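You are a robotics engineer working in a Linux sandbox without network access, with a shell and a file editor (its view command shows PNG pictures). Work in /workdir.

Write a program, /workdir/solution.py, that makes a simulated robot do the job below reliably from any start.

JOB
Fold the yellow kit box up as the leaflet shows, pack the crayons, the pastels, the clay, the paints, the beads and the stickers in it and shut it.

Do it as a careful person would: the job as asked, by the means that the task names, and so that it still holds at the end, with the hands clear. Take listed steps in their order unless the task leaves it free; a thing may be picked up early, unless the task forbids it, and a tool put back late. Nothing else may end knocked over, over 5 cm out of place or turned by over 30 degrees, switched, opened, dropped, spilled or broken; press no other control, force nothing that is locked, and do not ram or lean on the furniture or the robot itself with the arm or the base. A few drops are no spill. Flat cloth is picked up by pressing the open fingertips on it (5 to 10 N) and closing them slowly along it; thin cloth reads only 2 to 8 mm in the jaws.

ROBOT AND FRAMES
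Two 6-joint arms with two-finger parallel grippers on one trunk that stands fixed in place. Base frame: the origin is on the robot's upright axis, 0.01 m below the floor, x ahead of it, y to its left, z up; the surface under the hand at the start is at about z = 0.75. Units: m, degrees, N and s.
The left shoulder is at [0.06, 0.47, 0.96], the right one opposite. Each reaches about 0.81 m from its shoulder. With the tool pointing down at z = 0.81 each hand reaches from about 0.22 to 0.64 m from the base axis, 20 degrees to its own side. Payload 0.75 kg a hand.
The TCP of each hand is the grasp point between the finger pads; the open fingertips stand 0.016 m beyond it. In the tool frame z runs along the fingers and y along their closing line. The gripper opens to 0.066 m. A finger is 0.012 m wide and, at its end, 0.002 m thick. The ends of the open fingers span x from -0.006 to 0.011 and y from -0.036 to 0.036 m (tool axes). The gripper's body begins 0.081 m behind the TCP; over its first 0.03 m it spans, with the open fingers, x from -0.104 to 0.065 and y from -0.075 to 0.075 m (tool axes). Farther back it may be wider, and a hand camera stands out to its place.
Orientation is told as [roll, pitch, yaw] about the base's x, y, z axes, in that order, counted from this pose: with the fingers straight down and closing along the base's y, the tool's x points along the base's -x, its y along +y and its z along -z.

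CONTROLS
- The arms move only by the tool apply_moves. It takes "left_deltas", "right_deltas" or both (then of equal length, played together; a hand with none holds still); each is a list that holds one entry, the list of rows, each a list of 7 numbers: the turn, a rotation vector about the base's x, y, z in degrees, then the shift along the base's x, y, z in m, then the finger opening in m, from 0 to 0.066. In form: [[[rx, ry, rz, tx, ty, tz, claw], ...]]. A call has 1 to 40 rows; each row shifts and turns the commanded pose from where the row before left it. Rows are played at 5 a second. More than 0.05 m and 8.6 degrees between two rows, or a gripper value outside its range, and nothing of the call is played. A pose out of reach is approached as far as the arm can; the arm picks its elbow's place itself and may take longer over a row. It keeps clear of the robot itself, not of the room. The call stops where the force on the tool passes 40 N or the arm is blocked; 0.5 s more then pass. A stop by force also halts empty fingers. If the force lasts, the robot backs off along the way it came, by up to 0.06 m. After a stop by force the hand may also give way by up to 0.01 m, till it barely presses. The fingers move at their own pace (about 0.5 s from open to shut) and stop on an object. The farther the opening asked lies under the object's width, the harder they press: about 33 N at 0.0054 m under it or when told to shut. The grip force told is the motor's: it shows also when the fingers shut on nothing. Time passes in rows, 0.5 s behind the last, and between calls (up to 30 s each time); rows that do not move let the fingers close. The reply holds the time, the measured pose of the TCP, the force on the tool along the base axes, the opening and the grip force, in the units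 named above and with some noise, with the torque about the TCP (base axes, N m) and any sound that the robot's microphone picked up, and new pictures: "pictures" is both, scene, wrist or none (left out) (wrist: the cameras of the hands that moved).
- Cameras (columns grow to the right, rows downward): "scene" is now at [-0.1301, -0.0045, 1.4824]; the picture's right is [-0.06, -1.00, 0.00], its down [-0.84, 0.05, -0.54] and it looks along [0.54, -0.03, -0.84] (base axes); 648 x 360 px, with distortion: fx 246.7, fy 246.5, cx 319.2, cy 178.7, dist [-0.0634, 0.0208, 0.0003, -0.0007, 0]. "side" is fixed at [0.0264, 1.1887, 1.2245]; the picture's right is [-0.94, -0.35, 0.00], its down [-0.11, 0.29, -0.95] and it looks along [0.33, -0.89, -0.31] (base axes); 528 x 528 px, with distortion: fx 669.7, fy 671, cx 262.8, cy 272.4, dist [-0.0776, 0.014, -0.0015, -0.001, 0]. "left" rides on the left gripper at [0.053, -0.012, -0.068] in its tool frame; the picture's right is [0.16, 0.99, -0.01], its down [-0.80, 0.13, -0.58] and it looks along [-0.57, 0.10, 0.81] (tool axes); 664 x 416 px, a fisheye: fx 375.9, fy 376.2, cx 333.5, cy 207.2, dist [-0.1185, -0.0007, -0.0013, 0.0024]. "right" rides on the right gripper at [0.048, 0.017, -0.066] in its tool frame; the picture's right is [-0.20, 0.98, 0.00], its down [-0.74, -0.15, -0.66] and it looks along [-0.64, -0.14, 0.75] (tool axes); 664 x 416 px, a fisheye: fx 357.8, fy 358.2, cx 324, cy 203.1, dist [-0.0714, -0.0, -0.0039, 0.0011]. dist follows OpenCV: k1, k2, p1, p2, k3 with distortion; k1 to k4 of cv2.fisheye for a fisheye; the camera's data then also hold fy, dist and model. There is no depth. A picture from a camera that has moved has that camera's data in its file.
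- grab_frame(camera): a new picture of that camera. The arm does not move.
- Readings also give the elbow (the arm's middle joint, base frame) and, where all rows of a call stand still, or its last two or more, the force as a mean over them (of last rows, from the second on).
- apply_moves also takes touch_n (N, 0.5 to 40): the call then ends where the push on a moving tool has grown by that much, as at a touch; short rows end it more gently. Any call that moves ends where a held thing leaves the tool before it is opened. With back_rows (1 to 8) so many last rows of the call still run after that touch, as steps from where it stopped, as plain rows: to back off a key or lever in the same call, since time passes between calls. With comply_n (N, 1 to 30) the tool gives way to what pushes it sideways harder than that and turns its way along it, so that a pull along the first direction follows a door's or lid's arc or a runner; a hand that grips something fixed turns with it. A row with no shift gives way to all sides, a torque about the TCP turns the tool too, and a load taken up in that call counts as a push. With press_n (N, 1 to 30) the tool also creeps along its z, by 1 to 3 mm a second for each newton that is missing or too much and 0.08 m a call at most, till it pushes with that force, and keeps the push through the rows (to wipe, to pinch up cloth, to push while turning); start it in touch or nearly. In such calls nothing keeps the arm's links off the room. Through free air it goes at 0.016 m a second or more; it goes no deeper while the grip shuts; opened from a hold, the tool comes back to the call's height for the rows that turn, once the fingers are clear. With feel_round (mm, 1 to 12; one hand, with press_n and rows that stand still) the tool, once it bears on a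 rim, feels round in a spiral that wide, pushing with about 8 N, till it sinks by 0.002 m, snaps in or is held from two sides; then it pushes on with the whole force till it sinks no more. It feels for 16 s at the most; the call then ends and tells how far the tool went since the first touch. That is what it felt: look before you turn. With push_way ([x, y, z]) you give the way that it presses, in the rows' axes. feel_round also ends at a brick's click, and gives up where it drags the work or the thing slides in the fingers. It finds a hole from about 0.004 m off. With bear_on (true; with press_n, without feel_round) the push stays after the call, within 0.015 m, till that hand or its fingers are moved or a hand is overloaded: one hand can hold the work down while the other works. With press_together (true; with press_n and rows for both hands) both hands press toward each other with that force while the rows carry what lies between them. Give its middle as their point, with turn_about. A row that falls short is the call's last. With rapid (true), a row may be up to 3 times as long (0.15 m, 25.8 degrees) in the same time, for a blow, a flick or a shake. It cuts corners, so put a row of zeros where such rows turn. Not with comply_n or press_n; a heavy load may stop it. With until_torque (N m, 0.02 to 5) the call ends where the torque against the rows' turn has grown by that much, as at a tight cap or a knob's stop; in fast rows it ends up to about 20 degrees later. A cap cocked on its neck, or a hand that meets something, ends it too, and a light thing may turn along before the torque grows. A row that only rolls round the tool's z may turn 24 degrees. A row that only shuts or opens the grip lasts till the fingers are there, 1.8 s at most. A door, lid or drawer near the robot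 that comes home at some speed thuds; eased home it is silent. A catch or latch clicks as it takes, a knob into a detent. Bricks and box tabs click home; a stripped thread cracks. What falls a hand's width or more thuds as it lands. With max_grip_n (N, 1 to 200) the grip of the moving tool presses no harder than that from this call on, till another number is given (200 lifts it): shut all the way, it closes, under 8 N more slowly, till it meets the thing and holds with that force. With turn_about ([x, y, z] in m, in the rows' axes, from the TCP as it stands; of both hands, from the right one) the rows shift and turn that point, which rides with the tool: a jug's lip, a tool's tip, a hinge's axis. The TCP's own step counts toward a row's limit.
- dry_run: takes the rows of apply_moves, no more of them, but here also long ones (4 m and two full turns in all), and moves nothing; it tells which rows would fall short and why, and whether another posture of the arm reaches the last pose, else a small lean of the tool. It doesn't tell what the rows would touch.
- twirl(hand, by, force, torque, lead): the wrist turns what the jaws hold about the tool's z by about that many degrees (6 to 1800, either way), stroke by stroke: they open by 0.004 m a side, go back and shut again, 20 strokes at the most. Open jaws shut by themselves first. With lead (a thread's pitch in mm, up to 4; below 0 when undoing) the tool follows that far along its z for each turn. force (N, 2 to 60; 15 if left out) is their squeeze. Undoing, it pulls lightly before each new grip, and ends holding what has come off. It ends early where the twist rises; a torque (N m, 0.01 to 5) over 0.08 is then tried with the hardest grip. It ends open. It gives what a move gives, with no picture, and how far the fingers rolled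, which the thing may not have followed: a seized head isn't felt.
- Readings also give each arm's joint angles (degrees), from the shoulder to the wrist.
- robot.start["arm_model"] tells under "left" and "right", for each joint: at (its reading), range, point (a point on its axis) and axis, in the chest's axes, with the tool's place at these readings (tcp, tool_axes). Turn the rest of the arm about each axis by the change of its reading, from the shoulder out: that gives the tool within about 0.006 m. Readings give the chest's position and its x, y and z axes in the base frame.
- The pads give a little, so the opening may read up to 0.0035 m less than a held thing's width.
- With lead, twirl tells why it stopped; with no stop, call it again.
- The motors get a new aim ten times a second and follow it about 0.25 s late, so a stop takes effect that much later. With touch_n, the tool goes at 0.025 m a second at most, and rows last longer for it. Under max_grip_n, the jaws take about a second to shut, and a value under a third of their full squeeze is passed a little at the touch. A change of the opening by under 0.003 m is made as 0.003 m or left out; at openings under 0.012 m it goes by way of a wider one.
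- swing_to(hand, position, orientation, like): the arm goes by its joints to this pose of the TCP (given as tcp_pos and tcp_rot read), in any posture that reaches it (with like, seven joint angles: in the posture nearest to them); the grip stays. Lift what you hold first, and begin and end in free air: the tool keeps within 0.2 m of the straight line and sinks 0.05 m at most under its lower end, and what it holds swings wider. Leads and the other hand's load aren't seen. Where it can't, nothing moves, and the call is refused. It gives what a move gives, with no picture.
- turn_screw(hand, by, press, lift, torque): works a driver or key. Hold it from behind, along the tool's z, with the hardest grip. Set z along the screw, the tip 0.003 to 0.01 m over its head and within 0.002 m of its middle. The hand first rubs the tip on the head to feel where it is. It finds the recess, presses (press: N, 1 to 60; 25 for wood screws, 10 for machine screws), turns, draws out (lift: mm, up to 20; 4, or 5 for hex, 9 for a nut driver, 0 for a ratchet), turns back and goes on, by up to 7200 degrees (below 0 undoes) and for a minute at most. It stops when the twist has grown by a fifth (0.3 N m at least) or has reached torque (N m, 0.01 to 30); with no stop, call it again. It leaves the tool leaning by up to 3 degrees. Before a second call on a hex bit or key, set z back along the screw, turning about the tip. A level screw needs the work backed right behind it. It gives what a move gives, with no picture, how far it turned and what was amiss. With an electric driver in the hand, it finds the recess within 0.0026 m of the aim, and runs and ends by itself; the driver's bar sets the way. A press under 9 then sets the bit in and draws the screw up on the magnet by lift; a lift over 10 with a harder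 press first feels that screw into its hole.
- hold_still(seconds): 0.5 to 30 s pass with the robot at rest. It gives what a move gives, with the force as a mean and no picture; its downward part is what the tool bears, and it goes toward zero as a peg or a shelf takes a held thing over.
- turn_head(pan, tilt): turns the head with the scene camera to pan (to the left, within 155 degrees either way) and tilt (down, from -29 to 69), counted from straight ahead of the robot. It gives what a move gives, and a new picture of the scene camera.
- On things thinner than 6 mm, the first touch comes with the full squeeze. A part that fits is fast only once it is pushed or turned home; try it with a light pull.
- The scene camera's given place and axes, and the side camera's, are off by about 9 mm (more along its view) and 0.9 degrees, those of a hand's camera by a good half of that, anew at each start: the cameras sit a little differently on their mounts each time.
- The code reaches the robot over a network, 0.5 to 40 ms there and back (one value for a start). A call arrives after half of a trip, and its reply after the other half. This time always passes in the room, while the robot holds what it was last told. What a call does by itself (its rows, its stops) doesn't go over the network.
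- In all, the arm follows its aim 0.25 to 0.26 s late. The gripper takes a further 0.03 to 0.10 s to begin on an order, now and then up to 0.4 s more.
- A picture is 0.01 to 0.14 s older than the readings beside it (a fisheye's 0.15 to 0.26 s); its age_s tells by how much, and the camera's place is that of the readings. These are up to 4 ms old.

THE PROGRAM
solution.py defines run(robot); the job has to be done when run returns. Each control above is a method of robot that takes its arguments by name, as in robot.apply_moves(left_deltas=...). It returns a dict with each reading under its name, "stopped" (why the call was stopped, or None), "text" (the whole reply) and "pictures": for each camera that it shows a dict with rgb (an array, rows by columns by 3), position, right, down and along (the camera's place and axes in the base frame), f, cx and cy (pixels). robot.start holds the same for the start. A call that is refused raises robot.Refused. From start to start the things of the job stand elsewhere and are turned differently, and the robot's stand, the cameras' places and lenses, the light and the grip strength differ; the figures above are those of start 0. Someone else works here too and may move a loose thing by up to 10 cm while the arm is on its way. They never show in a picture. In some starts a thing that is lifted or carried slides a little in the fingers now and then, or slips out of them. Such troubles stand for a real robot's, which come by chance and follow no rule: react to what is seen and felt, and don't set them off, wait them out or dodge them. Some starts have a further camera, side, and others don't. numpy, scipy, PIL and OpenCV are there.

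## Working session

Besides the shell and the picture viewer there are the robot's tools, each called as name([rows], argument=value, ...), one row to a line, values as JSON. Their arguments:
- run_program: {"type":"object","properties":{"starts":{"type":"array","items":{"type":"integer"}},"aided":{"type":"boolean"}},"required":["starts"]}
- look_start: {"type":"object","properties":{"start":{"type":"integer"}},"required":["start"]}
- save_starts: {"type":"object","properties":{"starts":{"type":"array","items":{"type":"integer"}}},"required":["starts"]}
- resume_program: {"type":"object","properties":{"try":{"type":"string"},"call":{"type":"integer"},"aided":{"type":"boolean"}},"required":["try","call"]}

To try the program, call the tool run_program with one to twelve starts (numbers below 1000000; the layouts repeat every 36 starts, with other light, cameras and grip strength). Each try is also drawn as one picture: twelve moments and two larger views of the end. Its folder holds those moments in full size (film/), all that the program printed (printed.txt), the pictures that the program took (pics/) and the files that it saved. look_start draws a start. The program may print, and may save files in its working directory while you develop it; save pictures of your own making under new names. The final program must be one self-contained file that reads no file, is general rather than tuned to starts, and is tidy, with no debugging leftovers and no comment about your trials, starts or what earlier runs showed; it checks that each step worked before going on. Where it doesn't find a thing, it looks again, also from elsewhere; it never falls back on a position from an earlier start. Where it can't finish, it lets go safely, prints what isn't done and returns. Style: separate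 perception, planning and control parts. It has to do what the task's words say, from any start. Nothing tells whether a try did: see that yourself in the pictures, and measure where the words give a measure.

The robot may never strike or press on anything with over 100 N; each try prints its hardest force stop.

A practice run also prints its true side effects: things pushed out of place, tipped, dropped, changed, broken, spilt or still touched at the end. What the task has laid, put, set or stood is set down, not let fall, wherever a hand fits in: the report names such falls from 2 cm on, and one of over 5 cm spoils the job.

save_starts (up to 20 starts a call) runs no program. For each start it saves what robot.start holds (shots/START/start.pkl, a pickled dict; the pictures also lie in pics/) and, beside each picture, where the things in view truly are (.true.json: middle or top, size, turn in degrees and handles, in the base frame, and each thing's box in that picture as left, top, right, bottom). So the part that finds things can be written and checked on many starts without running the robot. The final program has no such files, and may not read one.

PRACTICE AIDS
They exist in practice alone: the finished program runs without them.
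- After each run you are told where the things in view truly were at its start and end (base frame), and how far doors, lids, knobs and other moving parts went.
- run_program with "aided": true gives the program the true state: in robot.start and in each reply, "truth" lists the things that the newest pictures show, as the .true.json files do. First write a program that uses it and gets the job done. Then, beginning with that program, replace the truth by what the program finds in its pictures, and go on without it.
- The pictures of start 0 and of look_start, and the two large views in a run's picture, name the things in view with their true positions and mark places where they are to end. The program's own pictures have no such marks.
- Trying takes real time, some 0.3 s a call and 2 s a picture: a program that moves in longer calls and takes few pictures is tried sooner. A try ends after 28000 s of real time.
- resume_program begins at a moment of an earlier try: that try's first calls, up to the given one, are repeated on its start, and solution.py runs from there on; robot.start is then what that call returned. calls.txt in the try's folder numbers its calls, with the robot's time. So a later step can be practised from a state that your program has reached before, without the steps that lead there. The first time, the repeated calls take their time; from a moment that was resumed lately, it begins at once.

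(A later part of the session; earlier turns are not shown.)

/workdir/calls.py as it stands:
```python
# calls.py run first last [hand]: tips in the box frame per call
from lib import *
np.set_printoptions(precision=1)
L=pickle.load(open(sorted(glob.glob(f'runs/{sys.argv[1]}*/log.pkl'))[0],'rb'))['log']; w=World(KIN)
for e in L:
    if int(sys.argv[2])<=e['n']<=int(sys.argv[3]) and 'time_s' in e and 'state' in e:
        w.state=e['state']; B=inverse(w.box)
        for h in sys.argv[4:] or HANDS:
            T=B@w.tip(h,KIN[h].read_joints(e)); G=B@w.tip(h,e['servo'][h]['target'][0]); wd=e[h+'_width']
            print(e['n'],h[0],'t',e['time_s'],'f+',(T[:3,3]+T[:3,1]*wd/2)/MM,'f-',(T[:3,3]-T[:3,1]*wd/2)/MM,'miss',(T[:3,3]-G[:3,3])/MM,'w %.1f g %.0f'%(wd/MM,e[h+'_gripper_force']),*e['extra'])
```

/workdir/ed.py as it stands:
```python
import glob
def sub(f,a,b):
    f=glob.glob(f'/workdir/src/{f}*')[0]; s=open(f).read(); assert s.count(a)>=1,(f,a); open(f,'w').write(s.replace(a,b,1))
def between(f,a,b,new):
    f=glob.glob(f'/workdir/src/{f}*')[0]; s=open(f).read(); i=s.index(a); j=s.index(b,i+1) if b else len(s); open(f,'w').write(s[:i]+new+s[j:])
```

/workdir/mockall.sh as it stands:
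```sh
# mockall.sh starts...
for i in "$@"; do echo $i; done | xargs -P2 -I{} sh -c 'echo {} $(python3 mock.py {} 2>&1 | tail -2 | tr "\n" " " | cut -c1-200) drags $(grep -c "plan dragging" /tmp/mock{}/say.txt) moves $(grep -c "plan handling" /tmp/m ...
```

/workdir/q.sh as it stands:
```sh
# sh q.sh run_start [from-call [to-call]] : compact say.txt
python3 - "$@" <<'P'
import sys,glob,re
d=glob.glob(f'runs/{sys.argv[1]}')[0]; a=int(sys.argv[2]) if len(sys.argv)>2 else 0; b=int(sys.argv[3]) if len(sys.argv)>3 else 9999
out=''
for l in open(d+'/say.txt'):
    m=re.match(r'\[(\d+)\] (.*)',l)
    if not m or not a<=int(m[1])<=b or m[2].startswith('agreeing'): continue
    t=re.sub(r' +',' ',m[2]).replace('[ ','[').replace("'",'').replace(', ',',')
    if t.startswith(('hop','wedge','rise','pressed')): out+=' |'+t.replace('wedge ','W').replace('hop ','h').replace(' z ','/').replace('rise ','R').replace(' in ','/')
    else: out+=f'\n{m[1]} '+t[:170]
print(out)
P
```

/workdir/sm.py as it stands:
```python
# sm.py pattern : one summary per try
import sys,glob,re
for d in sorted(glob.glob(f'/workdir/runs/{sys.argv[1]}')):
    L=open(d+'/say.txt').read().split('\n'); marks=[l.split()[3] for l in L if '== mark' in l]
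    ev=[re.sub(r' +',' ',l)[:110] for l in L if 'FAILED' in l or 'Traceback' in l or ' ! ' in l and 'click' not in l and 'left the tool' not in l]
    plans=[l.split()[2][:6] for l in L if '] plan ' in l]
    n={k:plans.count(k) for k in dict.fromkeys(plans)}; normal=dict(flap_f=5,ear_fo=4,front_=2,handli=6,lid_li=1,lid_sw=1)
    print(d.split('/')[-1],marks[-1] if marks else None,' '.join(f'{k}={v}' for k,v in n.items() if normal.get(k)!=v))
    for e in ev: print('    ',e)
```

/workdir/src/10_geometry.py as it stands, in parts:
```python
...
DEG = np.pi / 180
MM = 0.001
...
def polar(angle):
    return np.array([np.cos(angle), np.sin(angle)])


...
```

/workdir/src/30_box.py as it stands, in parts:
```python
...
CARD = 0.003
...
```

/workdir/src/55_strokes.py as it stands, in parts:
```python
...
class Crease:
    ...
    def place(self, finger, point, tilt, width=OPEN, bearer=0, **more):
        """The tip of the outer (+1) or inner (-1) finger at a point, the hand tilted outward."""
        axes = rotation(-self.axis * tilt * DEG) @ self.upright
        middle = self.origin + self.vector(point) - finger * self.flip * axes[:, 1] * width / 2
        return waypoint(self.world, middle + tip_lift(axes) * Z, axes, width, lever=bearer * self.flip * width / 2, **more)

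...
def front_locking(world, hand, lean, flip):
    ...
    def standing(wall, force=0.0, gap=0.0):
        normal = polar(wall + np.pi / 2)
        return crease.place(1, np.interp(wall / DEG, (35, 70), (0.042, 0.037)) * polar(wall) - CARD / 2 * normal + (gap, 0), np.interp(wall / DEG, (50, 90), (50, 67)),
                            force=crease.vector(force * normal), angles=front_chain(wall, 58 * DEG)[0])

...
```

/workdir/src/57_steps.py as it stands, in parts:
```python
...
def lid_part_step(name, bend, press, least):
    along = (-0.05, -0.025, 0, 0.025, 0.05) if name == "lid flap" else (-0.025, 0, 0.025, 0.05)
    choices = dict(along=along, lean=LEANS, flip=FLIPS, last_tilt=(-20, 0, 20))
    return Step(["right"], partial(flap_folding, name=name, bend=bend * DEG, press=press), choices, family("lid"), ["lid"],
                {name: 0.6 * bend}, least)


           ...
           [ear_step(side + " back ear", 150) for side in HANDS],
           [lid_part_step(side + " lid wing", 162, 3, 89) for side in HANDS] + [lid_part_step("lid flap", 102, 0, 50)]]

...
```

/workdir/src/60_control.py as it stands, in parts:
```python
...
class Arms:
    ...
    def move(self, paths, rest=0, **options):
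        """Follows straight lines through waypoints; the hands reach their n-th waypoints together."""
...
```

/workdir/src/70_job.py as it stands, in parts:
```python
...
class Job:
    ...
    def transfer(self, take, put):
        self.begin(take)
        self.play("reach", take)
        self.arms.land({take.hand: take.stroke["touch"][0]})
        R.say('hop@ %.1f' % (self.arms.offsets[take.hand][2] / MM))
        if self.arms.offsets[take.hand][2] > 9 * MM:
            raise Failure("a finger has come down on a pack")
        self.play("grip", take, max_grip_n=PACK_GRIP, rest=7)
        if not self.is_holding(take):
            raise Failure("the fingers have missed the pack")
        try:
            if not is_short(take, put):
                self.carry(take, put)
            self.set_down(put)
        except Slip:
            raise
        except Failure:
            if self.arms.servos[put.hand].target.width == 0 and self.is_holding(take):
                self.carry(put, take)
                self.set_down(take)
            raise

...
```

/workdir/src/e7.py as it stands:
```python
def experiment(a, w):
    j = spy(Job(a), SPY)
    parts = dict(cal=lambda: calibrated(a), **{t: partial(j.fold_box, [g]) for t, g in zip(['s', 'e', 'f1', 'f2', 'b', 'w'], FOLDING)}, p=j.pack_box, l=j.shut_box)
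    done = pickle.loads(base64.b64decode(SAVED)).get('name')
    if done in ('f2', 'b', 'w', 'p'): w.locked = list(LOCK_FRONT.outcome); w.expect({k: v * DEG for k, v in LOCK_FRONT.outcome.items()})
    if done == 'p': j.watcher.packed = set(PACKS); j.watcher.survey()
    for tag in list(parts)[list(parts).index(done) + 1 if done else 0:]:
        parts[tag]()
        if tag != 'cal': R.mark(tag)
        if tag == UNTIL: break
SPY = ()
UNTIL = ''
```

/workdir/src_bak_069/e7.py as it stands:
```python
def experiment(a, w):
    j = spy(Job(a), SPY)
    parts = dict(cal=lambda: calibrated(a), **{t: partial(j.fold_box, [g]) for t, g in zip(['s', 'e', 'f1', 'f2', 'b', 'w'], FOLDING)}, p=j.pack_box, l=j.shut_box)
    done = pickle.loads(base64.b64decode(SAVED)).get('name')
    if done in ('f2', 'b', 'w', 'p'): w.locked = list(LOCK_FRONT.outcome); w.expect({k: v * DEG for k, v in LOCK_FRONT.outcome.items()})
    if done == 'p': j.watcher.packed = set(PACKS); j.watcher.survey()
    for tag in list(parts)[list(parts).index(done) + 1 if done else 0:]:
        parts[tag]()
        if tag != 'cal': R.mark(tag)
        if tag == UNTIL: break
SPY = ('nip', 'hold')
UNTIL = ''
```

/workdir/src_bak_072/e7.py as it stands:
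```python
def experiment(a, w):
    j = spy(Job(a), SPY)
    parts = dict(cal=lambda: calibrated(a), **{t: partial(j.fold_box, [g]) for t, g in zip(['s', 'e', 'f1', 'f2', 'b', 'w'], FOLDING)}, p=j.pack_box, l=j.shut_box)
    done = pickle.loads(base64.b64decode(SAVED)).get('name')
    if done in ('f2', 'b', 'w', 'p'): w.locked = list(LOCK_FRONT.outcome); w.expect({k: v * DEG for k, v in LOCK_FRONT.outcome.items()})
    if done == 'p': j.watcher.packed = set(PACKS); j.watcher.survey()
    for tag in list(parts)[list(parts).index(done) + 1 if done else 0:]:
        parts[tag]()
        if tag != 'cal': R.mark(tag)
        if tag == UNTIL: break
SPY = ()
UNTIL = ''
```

```bash
cd /workdir && cp -r src src_bak_077; python3 sm.py '077*'; sh q.sh 077_start130 560 | cut -c1-170 | head -50
```

```text
077_start115 l flap_f=6 draggi=4
077_start118 l flap_f=6 draggi=6 raking=1
077_start121 l draggi=5 handli=11 raking=1
     [403] FAILED the fingers have missed the pack
     [518] ! stopped in row 4 (left hand): FORCE at 42 N (the readings are from aft
     [518] FAILED stopped in row 4 (left hand): the force on the tool passed its limit at 42 N (th
     [543] ! stopped in row 4 (left hand): FORCE at 40 N (the readings are from aft
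     [543] FAILED stopped in row 4 (left hand): the force on the tool passed its limit at 40 N (th
     [571] FAILED a finger has come down on a pack
077_start124 l draggi=5 handli=7 lid_pr=1
     [468] FAILED a finger has come down on a pack
077_start127 l draggi=4
077_start130 w draggi=8 front_=3 handli=14 raking=2
     [219] FAILED the tabs do not click home
     [689] FAILED a finger has come down on a pack
     [701] FAILED a finger has come down on a pack
     [718] FAILED a finger has come down on a pack
     [731] FAILED a finger has come down on a pack
     [747] FAILED a finger has come down on a pack
     [760] FAILED a finger has come down on a pack
     [775] FAILED a finger has come down on a pack
     [791] FAILED a finger has come down on a pack
     [806] FAILED a finger has come down on a pack
     [813] Traceback run:2619 experiment:2677 pack_box:2523 pack:2509 Failure('the stickers cannot be brought into 
077_start133 l flap_f=6 draggi=4 handli=8 raking=1
     [449] FAILED the fingers have missed the pack
     [644] FAILED stopped in row 1 (right hand): the held thing left the tool; the commanded pose 
077_start136 l draggi=4 front_=3 raking=1
     [198] ! stopped in row 13 (left hand): FORCE at 40 N (the readings are from af
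     [198] FAILED stopped in row 13 (left hand): the force on the tool passed its limit at 40 N (t
077_start139 l draggi=4 handli=7 raking=3
     [465] FAILED stopped in row 4 (left hand): the held thing left the tool; the commanded pose i
     [560] ! stopped in row 2 (right hand): FORCE at 40 N (the readings are from af
     [560] FAILED stopped in row 2 (right hand): the force on the tool passed its limit at 40 N (t
077_start142 l flap_f=7 draggi=5
     [399] ! stopped in row 6 (right hand): FORCE at 53 N (the readings are from af
     [399] FAILED stopped in row 6 (right hand): the force on the tool passed its limit at 53 N (t
077_start65 l draggi=6
077_start88 l flap_f=6 draggi=3 handli=7
     [585] FAILED stopped in row 4 (right hand): the held thing left the tool; the commanded pose 

564 pack paints err [3.6 -1.6 0.2] turn 1 w 31 in box [-3.1 -542.5 8.8]
564 plan handling l 0.71 [0,-1] |hop! -0.8 |hop@ -0.6
585 pack paints err [-1.3 -3.1 0.2] turn -0 w 31 in box [52.7 -39. 11.8]
590 pack pastels err [-6.9 -0.4 0.8] turn 0 w 44 in box [-168. 305.6 8.8]
590 plan handling r 0.13 [0,1] |hop! -0.3 |hop@ 8.6
613 pack pastels err [-2.9 0.4 0.7] turn 0 w 41 in box [51. 44.3 11.8]
620 seen err 3.5 -0.4 -0.3 lf=51/59 rbe=107/88
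624 plan dragging l 0.16 [left side,-0.05,-18,1] |hop! -1.0
638 seen err 2.4 -1.0 -0.2 lf=50/59 rbe=107/88
643 pack beads err [-7.3 2.1 0.8] turn -1 w 41 in box [-32.7 385. 9.8]
643 plan raking r 0.33 [340,11,1] |hop! -1.6
656 pack beads err [-7.6 0.6 0.8] turn -1 w 40 in box [-113.6 418.6 9.8]
656 plan handling r 0.10 [-12,1] |hop! -1.7 |hop@ 8.4
677 pack beads err [-2. 2.3 0.7] turn 1 w 38 in box [-57.2 53.9 12.8]
682 pack stickers err [-6.7 0.6 0.3] turn 0 w 40 in box [-183.6 464.4 7.8]
682 plan handling r 0.03 [0,1] |hop! -1.5 |hop@ 9.9
689 FAILED a finger has come down on a pack
696 pack stickers err [-6.8 0.9 0.3] turn 0 w 40 in box [-183.6 464.4 7.8]
696 plan handling r 0.03 [0,1] |hop! 0.2 |hop@ 9.8
701 FAILED a finger has come down on a pack
708 pack stickers err [-6.7 0.6 0.3] turn 0 w 40 in box [-183.6 464.4 7.8]
708 plan handling r 0.03 [0,1] |hop! -1.5 |hop@ 10.2
718 FAILED a finger has come down on a pack
725 pack stickers err [-6.5 0.4 0.3] turn 1 w 40 in box [-183.6 464.4 7.8]
725 plan handling r 0.03 [0,1] |hop! -0.0 |hop@ 9.9
731 FAILED a finger has come down on a pack
738 pack stickers err [-6.4 0.6 0.3] turn 0 w 40 in box [-183.6 464.4 7.8]
738 plan handling r 0.03 [0,1] |hop! -1.2 |hop@ 9.9
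747 FAILED a finger has come down on a pack
754 pack stickers err [-6.7 0.6 0.3] turn 0 w 40 in box [-183.6 464.4 7.8]
754 plan handling r 0.03 [0,1] |hop! -0.7 |hop@ 10.0
760 FAILED a finger has come down on a pack
767 pack stickers err [-6.6 0.7 0.3] turn 0 w 40 in box [-183.6 464.4 7.8]
767 plan handling r 0.03 [0,1] |hop! -1.3 |hop@ 10.1
775 FAILED a finger has come down on a pack
782 pack stickers err [-6.8 0.5 0.3] turn 0 w 40 in box [-183.6 464.4 7.8]
782 plan handling r 0.03 [0,1] |hop! -0.6 |hop@ 9.9
791 FAILED a finger has come down on a pack
798 pack stickers err [-6.6 0.7 0.3] turn 0 w 40 in box [-183.6 464.4 7.8]
798 plan handling r 0.03 [0,1] |hop! -2.0 |hop@ 9.8
806 FAILED a finger has come down on a pack
813 pack stickers err [-6.6 0.6 0.3] turn 0 w 40 in box [-183.6 464.4 7.8]
813 Traceback run:2619 experiment:2677 pack_box:2523 pack:2509 Failure(the stickers cannot be brought into the box)
```

```bash
cd /workdir && for d in runs/07[27]_*; do echo -n "$(basename $d): "; awk '/plan handling/{h=$4} /hop@/{printf "%s%s ", h, $3}' $d/say.txt; echo; done; sh q.sh 077_start121 385 640 | cut -c1-150
```

```text
072_start100: l0.3 l-0.4 l-0.1 r0.2 r0.1 r0.9 
072_start103: l-1.3 l1.3 l-0.5 r4.0 r4.3 r3.6 
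072_start106: l-0.5 l-1.3 l0.6 r2.8 r3.4 r4.1 
072_start109: r3.1 r4.8 r6.0 l-1.9 l-2.1 l-0.8 l15.7 l15.8 l15.9 l15.5 l3.2 
072_start112: l2.4 l-0.4 l1.0 r5.4 r4.5 r6.3 
072_start115: l-0.2 l-1.0 l0.2 r3.7 r2.7 r3.6 
072_start50: l4.3 l2.9 l-1.8 r5.9 r5.5 r4.1 
072_start63: l1.6 l2.6 l0.0 r4.9 r4.2 r4.3 r4.5 
072_start65: r4.3 r2.9 r5.4 l-1.4 l3.2 l-1.6 l3.4 l18.5 
072_start66: l3.2 l0.5 l0.7 l8.4 r3.4 r2.9 r1.7 r1.7 r18.0 r18.0 r18.8 r17.8 r9.4 r1.5 
072_start88: r3.7 l0.7 l0.4 r3.4 r2.1 l-0.7 l-1.1 l-0.6 l-0.1 l0.9 
072_start93: l1.6 l1.4 l1.0 r1.8 r1.6 r0.4 
077_start115: l-0.5 l2.6 l-0.9 r3.9 r3.1 r3.1 
077_start118: l-0.5 l-1.4 l-2.2 r7.0 r6.0 r7.0 
077_start121: l-1.9 l-0.8 l-0.9 l2.7 r4.4 l27.5 l6.6 r3.9 r3.4 
077_start124: l-2.1 l-1.0 l0.0 l9.2 r2.0 r2.3 r0.4 
077_start127: l-0.4 l-1.0 l-0.1 r2.1 r2.8 r1.2 
077_start130: l2.8 l3.2 l-0.6 r8.6 r8.4 r9.9 r9.8 r10.2 r9.9 r9.9 r10.0 r10.1 r9.9 r9.8 
077_start133: l2.5 l2.5 l-1.0 l0.5 r0.6 r0.4 r1.7 r1.2 
077_start136: r0.9 r1.1 r1.9 l1.4 l0.6 l1.3 
077_start139: l-1.2 l2.7 l0.7 l0.5 r3.7 r3.7 r3.7 
077_start142: l-0.7 l-0.7 l0.0 r4.7 r3.5 r4.1 
077_start65: l-1.3 l-1.1 l-0.2 r4.4 r3.0 r5.5 
077_start88: l-0.5 l-0.1 l0.6 r2.8 r3.3 r3.2 r1.6 

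389 seen err 0.3 -1.2 -0.1 llw=100/98
389 == mark w t 936.1
394 pack clay err [1.1 0.3 1.7] turn -1 w 32 in box [-64.1 -309.2 8.8]
394 plan handling l 0.12 [12,1] |hop! 2.0 |hop@ -1.9
403 FAILED the fingers have missed the pack
410 pack clay err [-0.4 0.7 1.7] turn -0 w 32 in box [-137. -298.2 8.8]
410 plan handling l 0.05 [0,1] |hop! 2.8 |hop@ -0.8
430 pack clay err [0. 1.4 1.7] turn -1 w 32 in box [9.7 -32.2 11.8]
441 pack beads err [-0.5 -0.3 1.7] turn 1 w 33 in box [-108.1 -163.6 8.8]
441 plan handling l 0.10 [12,1] |hop! 4.3 |hop@ -0.9
462 pack beads err [-0.1 0.5 1.7] turn -0 w 32 in box [-56.2 50.7 11.8]
467 pack stickers err [-0.8 0.3 1.2] turn -1 w 40 in box [56.9 -164.9 6.8]
467 plan handling l 0.73 [0,-1] |hop! 2.2 |hop@ 2.7
484 pack stickers err [0.9 0.1 1.2] turn 0 w 40 in box [-2.2 49. 9.8]
489 pack crayons err [0.3 0.3 1.2] turn -0 w 55 in box [6.7 481.9 7.8]
489 plan handling r 0.67 [-24,1] |hop! 2.7 |hop@ 4.4
513 pack crayons err [5.8 5.6 -6.8] turn 2 w 57 in box [-46.2 -22.4 18.8]
513 plan handling l 0.04 [0,-1] |hop! 3.6
518 ! stopped in row 4 (left hand): FORCE at 42 N (the readings are from aft
518 FAILED stopped in row 4 (left hand): the force on the tool passed its limit at 42 N (th
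527 seen err -0.1 -0.4 -0.0 lbe=95/88
537 pack crayons err [4.6 4.3 -6.8] turn 4 w 56 in box [-43.7 -21.5 18.8]
537 plan handling l 0.04 [0,-1] |hop! 0.1
543 ! stopped in row 4 (left hand): FORCE at 40 N (the readings are from aft
543 FAILED stopped in row 4 (left hand): the force on the tool passed its limit at 40 N (th
552 seen err 0.1 -0.4 0.0 lbe=96/88
562 pack crayons err [4.6 3.3 -6.8] turn 4 w 56 in box [-45.8 -20.8 18.8]
562 plan handling l 0.04 [0,-1] |hop! -1.9 |hop@ 27.5
571 FAILED a finger has come down on a pack
580 seen err 0.5 -0.4 0.1 lbe=96/88
587 pack crayons err [-2.5 -0.7 1.2] turn -1 w 52 in box [-45. -23.1 10.8]
587 plan handling l 0.04 [0,-1] |hop! -0.3 |hop@ 6.6
607 pack crayons err [-2.1 -2.2 1.2] turn -1 w 52 in box [-48. -27. 10.8]
612 pack pastels err [1.2 0.2 1.7] turn 0 w 44 in box [-117.4 512.9 7.8]
612 plan handling r 0.06 [0,1] |hop! -1.0 |hop@ 3.9
632 pack pastels err [1.5 0.8 1.7] turn -0 w 42 in box [51.9 43.7 10.8]
637 pack paints err [-0.4 -0.2 1.2] turn -1 w 31 in box [-345.5 419.7 7.8]
637 plan raking r 4.22 [200,22,-1] |hop! -1.4
```

```bash
cd /workdir && sh q.sh 077_start124 400 | cut -c1-150; sh q.sh 077_start142 385 410 | cut -c1-170
```

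```text
413 pack pastels err [0.6 0.6 2.2] turn 1 w 38 in box [52.2 40.8 10.3]
418 pack clay err [-1.3 -0.6 2.2] turn -0 w 32 in box [-163. -382.7 8.3]
418 plan handling l 0.10 [12,-1] |hop! 0.2 |hop@ -1.0
438 pack clay err [-0.3 -0.3 2.2] turn -1 w 32 in box [9.6 -32.9 11.3]
443 pack paints err [-0.1 -1.1 0.7] turn -0 w 30 in box [-278.8 -391.6 8.3]
443 plan handling l 0.48 [0,-1] |hop! -2.7 |hop@ 0.0
462 pack paints err [-4.8 -8.8 0.7] turn -18 w 35 in box [56.7 -43.3 11.3]
462 plan handling l 0.09 [0,-1] |hop! -0.4 |hop@ 9.2
468 FAILED a finger has come down on a pack
477 seen err 0.7 -0.3 0.1
481 plan dragging l 0.04 [right side,-0.05,0,-1] |hop! -1.2
495 seen err 0.7 -1.3 0.4 lf=52/58
502 seen err 0.5 -1.4 0.3
506 pack paints err [-0.2 0.1 0.7] turn -1 w 32 in box [50.4 -41.5 11.3]
511 pack crayons err [2.2 0.2 0.7] turn -0 w 55 in box [-232.5 362.7 8.3]
511 plan dragging l 0.06 [right side,0,0,-1] |hop! -1.5
524 seen err 0.1 -1.6 0.4 lf=52/58
529 pack crayons err [2.6 0.5 0.7] turn -1 w 55 in box [-185.2 354.8 8.3]
529 plan handling r 0.26 [-24,1] |hop! -1.6 |hop@ 2.0
553 pack crayons err [-3.9 0.2 -9.3] turn 4 w 55 in box [-52.9 -21.8 21.3]
558 pack beads err [1.8 1.3 1.2] turn 0 w 39 in box [-75.4 370. 9.3]
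558 plan handling r 1.21 [0,-1] |hop! 1.3 |hop@ 2.3
581 pack beads err [1. 1.4 1.2] turn -1 w 38 in box [-54. 53.8 12.3]
586 pack stickers err [1.5 0.1 1.7] turn -0 w 39 in box [-227.5 163. 6.3]
586 plan handling r 0.77 [0,-1] |hop! -0.5 |hop@ 0.4
610 pack stickers err [0.3 0.8 1.7] turn 0 w 40 in box [-2.5 56.3 9.3]
615 seen err -0.0 -0.8 0.2 lf=52/58
618 pack crayons err [-2.5 -0.7 -9.3] turn -1 w 58 in box [-52.2 -21.9 21.3]
621 pack pastels err [0.2 -0.6 2.2] turn 1 w 38 in box [50.1 41.2 10.3]
624 pack clay err [-2.2 1.4 2.2] turn -1 w 28 in box [-11.5 -28. 11.3]
627 pack paints err [0. -0.4 0.7] turn -0 w 32 in box [51.4 -41.7 11.3]
630 pack beads err [1.3 1.1 1.2] turn -1 w 38 in box [-53.9 53.3 12.3]
633 pack stickers err [0.6 0.5 1.7] turn 0 w 40 in box [-0.5 56.3 9.3]
633 == mark p t 1398.8
633 plan lid_lifti r 0.79 [left lid wing,0,35,1] l 0.59 [0.03,30,1] |hop! -0.8
649 seen err 0.6 -1.1 0.1 bw=13/nan
649 plan lid_swing r 1.96 [-0.02,-10,-1,45] l 0.60 [0.03,30,1] |hop! 0.1
663 seen err 2.3 -2.3 -0.0 bw=87/90 l=65/60
666 seen err 2.4 -0.4 0.1 bw=89/90 l=63/60
674 ! stopped in row 22 (left hand): the held thing left the tool; the comma |pressed -3.8
686 seen err 0.3 -0.3 0.2 bw=86/nan l=89/94
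686 plan lid_press l 0.07 [10,0,0] r 0.00 [array([0.3,0.1,1.4,0. ,1.5,0. ])] |hop! 0.1 |pressed -4.3
698 seen err 0.3 -1.2 0.2 bw=86/nan l=91/94
698 == mark l t 1554.9
 |R2.9/-0.7 |h-0.7/-0.1 |W-0.0/0.6 |h-4.2/-1.0 |h-4.2/-2.6 |h-4.3/-4.5 |h-4.7/-7.3
399 ! stopped in row 6 (right hand): FORCE at 53 N (the readings are from af
399 FAILED stopped in row 6 (right hand): the force on the tool passed its limit at 53 N (t
406 seen err -0.5 -0.0 0.2 lf=54/60 rlw=-5/nan
406 plan flap_fold r 1.46 [right lid wing,0,30,-1,20] l 1.00 [0.0,0.17,28,-25,180] |hop! 0.3
```

```bash
cd /workdir && for d in runs/077_*; do echo -n "$(basename $d): "; awk '/plan flap_fold.*lid flap/{f=1} /seen err/{if(f){for(i=1;i<=NF;i++) if($i ~ /^lf=/) printf "%s ", $i; f=0}}' $d/say.txt; echo; done; sh q.sh 077_start142 365 399 | cut -c1-250; python3 calls.py 077_start142 386 399 right | cut -c1-130; sh q.sh 077_start130 180 260 | cut -c1-200; sh q.sh 077_start136 185 225 | cut -c1-200
```

```text
077_start115: lf=48/62 lf=61/70 
077_start118: lf=61/60 
077_start121: lf=60/61 
077_start124: lf=56/58 
077_start127: lf=62/61 
077_start130: lf=62/59 
077_start133: lf=56/60 
077_start136: lf=63/64 
077_start139: lf=53/63 
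077_start142: lf=62/60 
077_start65: lf=62/64 
077_start88: lf=60/62 

369 seen err -0.7 -0.4 0.4 llw=105/102
369 plan flap_fold r 1.59 [right lid wing,0,30,-1,20] l 0.98 [0.0,0.17,28,-25,180] |hop! -1.0 |h1.1/2.5 |W-0.7/0.3 |R2.9/-0.7 |h-0.7/-0.1 |W-0.0/0.6 |h-4.2/-1.0 |h-4.2/-2.6 |h-4.3/-4.5 |h-4.7/-7.3
399 ! stopped in row 6 (right hand): FORCE at 53 N (the readings are from af
399 FAILED stopped in row 6 (right hand): the force on the tool passed its limit at 53 N (t
386 r t 921.7 f+ [ 76.4 225.3  20.3] f- [140.6 224.9   7.3] miss [-3.4 -2.9  2. ] w 65.5 g 0
387 r t 922.6 f+ [ 79.3 228.4  16.5] f- [143.2 227.8   4.7] miss [-0.6  0.1 -1.6] w 65.0 g 0
388 r t 923.5 f+ [ 78.3 228.2  17.2] f- [143.  227.7   4.4] miss [-1.2 -0.1  0.3] w 66.0 g 1
389 r t 924.6 f+ [ 77.  227.   18.1] f- [141.2 227.2   5.4] miss [ 0.7 -0.9 -0.1] w 65.5 g 0
390 r t 927.5 f+ [ 72.5 227.5  17.8] f- [137.3 227.8   4.9] miss [ 0.  -0.4  0.6] w 66.0 g 2
391 r t 930.5 f+ [ 67.4 235.8  30.6] f- [131.8 235.5  16. ] miss [  2.5   7.7 -11.9] w 66.0 g 1
392 r t 933.0 f+ [ 80.9 229.   17.7] f- [145.6 229.3   4.7] miss [-0.6  1.1 -1.6] w 66.0 g 1
393 r t 933.9 f+ [ 80.6 229.6  16.8] f- [145.2 229.3   4.5] miss [ 1.   1.4 -1.5] w 65.8 g 1
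394 r t 934.8 f+ [ 80.3 229.5  16.7] f- [145.1 229.2   4.4] miss [ 0.8  1.3 -0.1] w 66.0 g 2
395 r t 936.0 f+ [ 80.1 228.9  16.5] f- [145.  229.    4.5] miss [ 4.2  1.  -1. ] w 66.0 g 1
396 r t 937.0 f+ [ 80.1 229.   16.5] f- [145.  229.1   4.5] miss [ 4.2  1.  -2.6] w 66.0 g 0
397 r t 938.0 f+ [ 80.2 229.   16.6] f- [145.1 228.9   4.6] miss [ 4.3  0.9 -4.5] w 66.0 g 1
398 r t 938.9 f+ [ 80.7 229.7  16. ] f- [145.5 229.4   4.5] miss [ 4.7  1.6 -7.3] w 65.8 g 1
399 r t 940.5 f+ [ 79.8 228.4  16.1] f- [144.5 228.7   4.6] miss [ 7.3  0.6 -0.2] w 65.7 g 0 stopped in row 6 (right hand): the fo

187 seen err 1.6 0.4 -0.1 fw=35/34 wt=45/48 iw=3/1
187 == mark f1 t 430.7
187 plan front_loc l 0.06 [0,1] r 0.43 [0.0,0.06,28,-25,0] |hop! -1.9 |pressed 8.7 |pressed -6.2
219 FAILED the tabs do not click home
226 seen err 2.5 -2.0 -0.4 fw=44/39 wt=79/32 iw=59/63 rs=92/90 rfe=101/86 rbe=-24/-33 ls=85/84 lfe=90/80
226 plan front_loc l 0.06 [0,1] r 0.43 [0.0,0.06,28,-25,0] |hop! -0.4 |pressed -5.7
242 ! heard: click,click
249 seen err 3.8 -0.2 -0.4 fw=91/90 wt=78/79 iw=100/100 rs=91/89 rfe=86/90 ls=87/89 lfe=86/90
254 seen err 2.4 0.6 -0.6 fw=90/90 wt=80/79 iw=100/100 rs=89/89 rfe=90/90 ls=89/89 lfe=90/90
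254 == mark f2 t 595.2
254 plan ear_foldi r 0.75 [left back ear,20,20,-1] l 0.94 [0.04,-0.01,15,25,180] |hop! -1.4

188 seen err 0.7 0.4 -0.0 fw=34/33 wt=46/48 iw=3/0
188 == mark f1 t 431.0
188 plan front_loc l 0.08 [0,1] r 0.34 [0.0,0.06,28,50,180] |hop! 1.8
196 ! stopped in row 12 (left hand): the held thing left the tool; the comma
198 ! stopped in row 13 (left hand): FORCE at 40 N (the readings are from af
198 FAILED stopped in row 13 (left hand): the force on the tool passed its limit at 40 N (t
205 seen err 0.2 2.1 0.1 fw=53/53 wt=22/55 iw=35/-0 rs=86/nan rfe=83/80 rbe=-14/-22 ls=80/81 lfe=85/81
205 plan front_loc l 0.08 [0,1] r 0.34 [0.0,0.06,28,50,180] |hop! -1.7 |pressed -7.9
222 ! heard: click,click
```

```bash
cd /workdir && python3 - <<'E'
from ed import *
sub('57','lid_part_step("lid flap", 102, 0, 50)','lid_part_step("lid flap", 102, 0, 44)')
sub('70','''        if self.arms.offsets[take.hand][2] > 9 * MM:
''','''        if self.arms.offsets[take.hand][2] > 12.5 * MM:
            self.arms.move({take.hand: take.stroke["approach"][:1]})
''')
sub('55','''        return crease.place(1, np.interp(wall / DEG, (35, 70), (0.042, 0.037)) * polar(wall) - CARD / 2 * normal + (gap, 0), np.interp(wall / DEG, (50, 90), (50, 67)),
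''','''        point = np.interp(wall / DEG, (35, 70), (0.042, 0.037)) * polar(wall) - CARD / 2 * normal + (gap, 0)
        return crease.place(1, point, np.interp(wall / DEG, (50, 90), (50, 67)),
''')
E
awk 'length>130{print FILENAME": "FNR": "length}' src/[0-9]*.py | wc -l; awk 'length>140{print FILENAME": "FNR": "length}' src/[0-9]*.py; python3 build.py e7.py && timeout 570 sh mockall.sh 0 26 2>&1 | cut -c1-200
```

```text
28
src/46_locate.py: 89: 141
src/47_things.py: 62: 146
src/47_things.py: 95: 142
src/55_strokes.py: 227: 144
src/55_strokes.py: 228: 141
src/55_strokes.py: 267: 150
src/57_steps.py: 230: 141
26 ok time 1676 calls 678 pics 117 drags 4 moves 6 fails 0
0 ok time 1701 calls 675 pics 118 drags 5 moves 6 fails 1
```

run_program(starts=[144,146,147,149,150,152,153,155,156,159,161,162], aided=true)

```text
start 144: the program ran to its end; ended at 1711 s after 763 calls; force stops 0; side effects: none; picture: runs/078_start144/film.png
truly, at the start (base frame, m): yellow kit box middle [0.501, 0.004, 0.751], turned 168.0 degrees; crayons middle [0.517, 0.389, 0.759], turned -29.0 degrees; yellow kit box inside top [0.501, 0.002, 0.753], turned 168.0 degrees; pastels middle [0.38, -0.4, 0.759], turned -83.0 degrees; clay middle [0.572, -0.48, 0.761], turned 84.0 degrees; paints middle [0.473, -0.439, 0.758], turned 89.0 degrees; beads middle [0.35, 0.239, 0.761], turned 116.0 degrees; stickers middle [0.608, 0.299, 0.758], turned -93.0 degrees; yellow kit box right back ear middle [0.358, -0.085, 0.751], turned to 0.0 degrees (shut 90.0, open 0.0); yellow kit box right lid wing middle [0.344, -0.199, 0.751], turned to 0.0 degrees (shut 90.0, open 0.0); yellow kit box right front ear middle [0.407, 0.144, 0.751], turned to -0.0 degrees (shut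 90.0, open 0.0); yellow kit box right side middle [0.382, 0.029, 0.751], turned to 0.0 degrees (shut 90.0, open 0.0); yellow kit box back wall middle [0.477, -0.111, 0.751], turned to -0.0 degrees (shut 90.0, open 0.0); yellow kit box lid middle [0.453, -0.22, 0.751], turned to 0.0 degrees (shut 90.0, open 0.0); yellow kit box front wall middle [0.526, 0.118, 0.751], turned to -0.0 degrees (shut 90.0, open 0.0); yellow kit box wall top middle [0.532, 0.145, 0.751], turned to -0.0 degrees (shut 90.0, open 0.0)
truly, at the end (base frame, m): yellow kit box middle [0.401, -0.014, 0.751], turned 179.0 degrees; crayons middle [0.448, 0.016, 0.762], turned 88.0 degrees; yellow kit box inside top [0.401, -0.015, 0.753], turned 179.0 degrees; pastels middle [0.348, -0.055, 0.762], turned -91.0 degrees; clay middle [0.4, 0.017, 0.764], turned 91.0 degrees; paints middle [0.35, 0.024, 0.761], turned -92.0 degrees; beads middle [0.453, -0.069, 0.764], turned -90.0 degrees; stickers middle [0.404, -0.068, 0.761], turned -92.0 degrees; yellow kit box lid middle [0.401, -0.021, 0.798], turned to 94.4 degrees (shut 90.0, open 0.0); yellow kit box wall top middle [0.404, 0.075, 0.802], turned to 82.2 degrees (shut 90.0, open 0.0); yellow kit box inner wall middle [0.404, 0.071, 0.778], turned to 96.9 degrees (shut 90.0, open 0.0); yellow kit box lid flap middle [0.403, 0.066, 0.774], turned to 85.4 degrees (shut 90.0, open 0.0); yellow kit box left lid wing middle [0.49, -0.02, 0.779], turned to 101.0 degrees (shut 90.0, open 0.0); yellow kit box front wall middle [0.404, 0.078, 0.777], turned to 89.5 degrees (shut 90.0, open 0.0); yellow kit box right back ear middle [0.331, -0.1, 0.777], turned to 89.4 degrees (shut 90.0, open 0.0); yellow kit box left side middle [0.498, -0.016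, 0.777], turned to 89.6 degrees (shut 90.0, open 0.0)
truly, parts that move: yellow kit box right back ear turns from 90 (shut) to 0 (open) degrees: 0 at the start, -21.7 to 170.2 on the way, 89.4 at the end; yellow kit box right lid wing turns from 90 (shut) to 0 (open) degrees: 0 at the start, 0 to 171.5 on the way, 101.1 at the end; yellow kit box right front ear turns from 90 (shut) to 0 (open) degrees: -0 at the start, -21.7 to 143.8 on the way, 89.6 at the end; yellow kit box right side turns from 90 (shut) to 0 (open) degrees: 0 at the start, 0 to 144 on the way, 88.9 at the end; yellow kit box back wall turns from 90 (shut) to 0 (open) degrees: -0 at the start, -0.1 to 90.5 on the way, 87.7 at the end; yellow kit box lid turns from 90 (shut) to 0 (open) degrees: 0 at the start, -1.8 to 94.4 on the way, 94.4 at the end; yellow kit box front wall turns from 90 (shut) to 0 (open) degrees: -0 at the start, -0 to 91.5 on the way, 89.5 at the end; yellow kit box wall top turns from 90 (shut) to 0 (open) degrees: -0 at the start, -0 to 97.5 on the way, 82.2 at the end

start 146: the program ran to its end; ended at 280 s after 124 calls; force stops 0; side effects: none; picture: runs/078_start146/film.png
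truly, at the start (base frame, m): yellow kit box middle [0.41, 0.113, 0.738], turned -176.0 degrees; crayons middle [0.263, 0.439, 0.745], turned -94.0 degrees; yellow kit box inside top [0.41, 0.112, 0.739], turned -176.0 degrees; pastels middle [0.6, -0.34, 0.746], turned 26.0 degrees; clay middle [0.386, -0.341, 0.747], turned -25.0 degrees; paints middle [0.466, -0.4, 0.746], turned 159.0 degrees; beads middle [0.695, 0.271, 0.748], turned 13.0 degrees; stickers middle [0.306, 0.334, 0.744], turned 11.0 degrees; yellow kit box front wall middle [0.401, 0.23, 0.738], turned to -0.0 degrees (shut 90.0, open 0.0); yellow kit box wall top middle [0.399, 0.258, 0.738], turned to -0.0 degrees (shut 90.0, open 0.0); yellow kit box right front ear middle [0.28, 0.221, 0.738], turned to -0.0 degrees (shut 90.0, open 0.0); yellow kit box inner wall middle [0.397, 0.286, 0.738], turned to 0.0 degrees (shut 90.0, open 0.0); yellow kit box right side middle [0.288, 0.104, 0.738], turned to 0.0 degrees (shut 90.0, open 0.0); yellow kit box right lid wing middle [0.316, -0.126, 0.738], turned to 0.0 degrees (shut 90.0, open 0.0); yellow kit box left front ear middle [0.522, 0.239, 0.738], turned to -0.0 degrees (shut 90.0, open 0.0); yellow kit box lid middle [0.427, -0.114, 0.738], turned to 0.0 degrees (shut 90.0, open 0.0)
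truly, at the end (base frame, m): yellow kit box middle [0.41, 0.115, 0.738], turned -173.0 degrees; crayons middle [0.263, 0.439, 0.745], turned -94.0 degrees; yellow kit box inside top [0.41, 0.113, 0.74], turned -173.0 degrees; pastels middle [0.6, -0.34, 0.746], turned 26.0 degrees; clay middle [0.386, -0.341, 0.747], turned -25.0 degrees; paints middle [0.466, -0.4, 0.746], turned 159.0 degrees; beads middle [0.695, 0.271, 0.748], turned 13.0 degrees; stickers middle [0.306, 0.334, 0.744], turned 11.0 degrees; yellow kit box right back ear middle [0.32, -0.012, 0.762], turned to -12.2 degrees (shut 90.0, open 0.0); yellow kit box right front ear middle [0.292, 0.218, 0.762], turned to -12.3 degrees (shut 90.0, open 0.0); yellow kit box right side middle [0.312, 0.103, 0.763], turned to 85.7 degrees (shut 90.0, open 0.0); yellow kit box left front ear middle [0.471, 0.219, 0.767], turned to 73.6 degrees (shut 90.0, open 0.0); yellow kit box front wall middle [0.396, 0.231, 0.738], turned to 0.0 degrees (shut 90.0, open 0.0); yellow kit box wall top middle [0.393, 0.259, 0.738], turned to -0.0 degrees (shut 90.0, open 0.0); yellow kit box inner wall middle [0.389, 0.287, 0.738], turned to -0.0 degrees (shut 90.0, open 0.0); yellow kit box back wall middle [0.424, -0.001, 0.738], turned to -0.0 degrees (shut 90.0, open 0.0)
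truly, parts that move: yellow kit box front wall turns from 90 (shut) to 0 (open) degrees: -0 at the start, -0 to 0.1 on the way, 0 at the end; yellow kit box wall top turns from 90 (shut) to 0 (open) degrees: -0 at the start, -0 to -0 on the way, -0 at the end; yellow kit box right front ear turns from 90 (shut) to 0 (open) degrees: -0 at the start, -27.9 to -0 on the way, -12.3 at the end; yellow kit box inner wall turns from 90 (shut) to 0 (open) degrees: 0 at the start, 0 to 0 on the way, -0 at the end; yellow kit box right side turns from 90 (shut) to 0 (open) degrees: 0 at the start, 0 to 146.8 on the way, 85.7 at the end; yellow kit box right lid wing turns from 90 (shut) to 0 (open) degrees: 0 at the start, 0 to 0 on the way, 0 at the end; yellow kit box left front ear turns from 90 (shut) to 0 (open) degrees: -0 at the start, -27.9 to 130.5 on the way, 73.6 at the end; yellow kit box lid turns from 90 (shut) to 0 (open) degrees: 0 at the start, 0 to 0 on the way, 0 at the end

start 147: the program ran to its end; ended at 1522 s after 695 calls; force stops 0; side effects: none; picture: runs/078_start147/film.png
truly, at the start (base frame, m): yellow kit box middle [0.436, -0.043, 0.743], turned -158.0 degrees; crayons middle [0.553, -0.574, 0.751], turned -6.0 degrees; yellow kit box inside top [0.437, -0.044, 0.744], turned -158.0 degrees; pastels middle [0.519, 0.262, 0.75], turned 11.0 degrees; clay middle [0.581, -0.473, 0.751], turned 167.0 degrees; paints middle [0.617, 0.191, 0.75], turned -61.0 degrees; beads middle [0.331, -0.421, 0.751], turned 158.0 degrees; stickers middle [0.401, 0.407, 0.749], turned -26.0 degrees; yellow kit box inner wall middle [0.373, 0.118, 0.743], turned to 0.0 degrees (shut 90.0, open 0.0); yellow kit box wall top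 middle [0.383, 0.092, 0.743], turned to -0.0 degrees (shut 90.0, open 0.0); yellow kit box front wall middle [0.394, 0.066, 0.743], turned to -0.0 degrees (shut 90.0, open 0.0); yellow kit box right front ear middle [0.28, 0.022, 0.743], turned to -0.0 degrees (shut 90.0, open 0.0); yellow kit box right lid wing middle [0.418, -0.299, 0.743], turned to 0.0 degrees (shut 90.0, open 0.0); yellow kit box right back ear middle [0.366, -0.195, 0.743], turned to 0.0 degrees (shut 90.0, open 0.0); yellow kit box lid middle [0.52, -0.255, 0.743], turned to 0.0 degrees (shut 90.0, open 0.0); yellow kit box back wall middle [0.479, -0.151, 0.743], turned to -0.0 degrees (shut 90.0, open 0.0)
truly, at the end (base frame, m): yellow kit box middle [0.347, -0.002, 0.743], turned 176.0 degrees; crayons middle [0.393, 0.018, 0.754], turned -94.0 degrees; yellow kit box inside top [0.347, -0.003, 0.744], turned 176.0 degrees; pastels middle [0.292, -0.039, 0.753], turned -93.0 degrees; clay middle [0.335, 0.02, 0.754], turned -94.0 degrees; paints middle [0.293, 0.031, 0.753], turned 86.0 degrees; beads middle [0.394, -0.065, 0.754], turned -97.0 degrees; stickers middle [0.344, -0.058, 0.752], turned 86.0 degrees; yellow kit box right lid wing middle [0.258, 0.001, 0.771], turned to 98.1 degrees (shut 90.0, open 0.0); yellow kit box right side middle [0.25, 0.006, 0.768], turned to 89.5 degrees (shut 90.0, open 0.0); yellow kit box right back ear middle [0.272, -0.084, 0.768], turned to 89.6 degrees (shut 90.0, open 0.0); yellow kit box right front ear middle [0.286, 0.092, 0.768], turned to 89.6 degrees (shut 90.0, open 0.0); yellow kit box lid middle [0.346, -0.009, 0.791], turned to 93.8 degrees (shut 90.0, open 0.0); yellow kit box back wall middle [0.34, -0.094, 0.768], turned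 to 87.6 degrees (shut 90.0, open 0.0); yellow kit box wall top middle [0.354, 0.087, 0.793], turned to 85.2 degrees (shut 90.0, open 0.0); yellow kit box lid flap middle [0.353, 0.078, 0.768], turned to 86.0 degrees (shut 90.0, open 0.0)
truly, parts that move: yellow kit box inner wall turns from 90 (shut) to 0 (open) degrees: 0 at the start, 0 to 98.8 on the way, 94 at the end; yellow kit box wall top turns from 90 (shut) to 0 (open) degrees: -0 at the start, -0 to 98.3 on the way, 85.2 at the end; yellow kit box front wall turns from 90 (shut) to 0 (open) degrees: -0 at the start, -0 to 92 on the way, 89.4 at the end; yellow kit box right front ear turns from 90 (shut) to 0 (open) degrees: -0 at the start, -42.7 to 139.8 on the way, 89.6 at the end; yellow kit box right lid wing turns from 90 (shut) to 0 (open) degrees: 0 at the start, 0 to 168.3 on the way, 98.1 at the end; yellow kit box right back ear turns from 90 (shut) to 0 (open) degrees: 0 at the start, -42.7 to 155.3 on the way, 89.6 at the end; yellow kit box lid turns from 90 (shut) to 0 (open) degrees: 0 at the start, -1.1 to 93.8 on the way, 93.8 at the end; yellow kit box back wall turns from 90 (shut) to 0 (open) degrees: -0 at the start, -0.7 to 90.5 on the way, 87.6 at the end

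start 149: the program ran to its end; ended at 1566 s after 726 calls; force stops 1, the hardest at 40 N; side effects: none; picture: runs/078_start149/film.png
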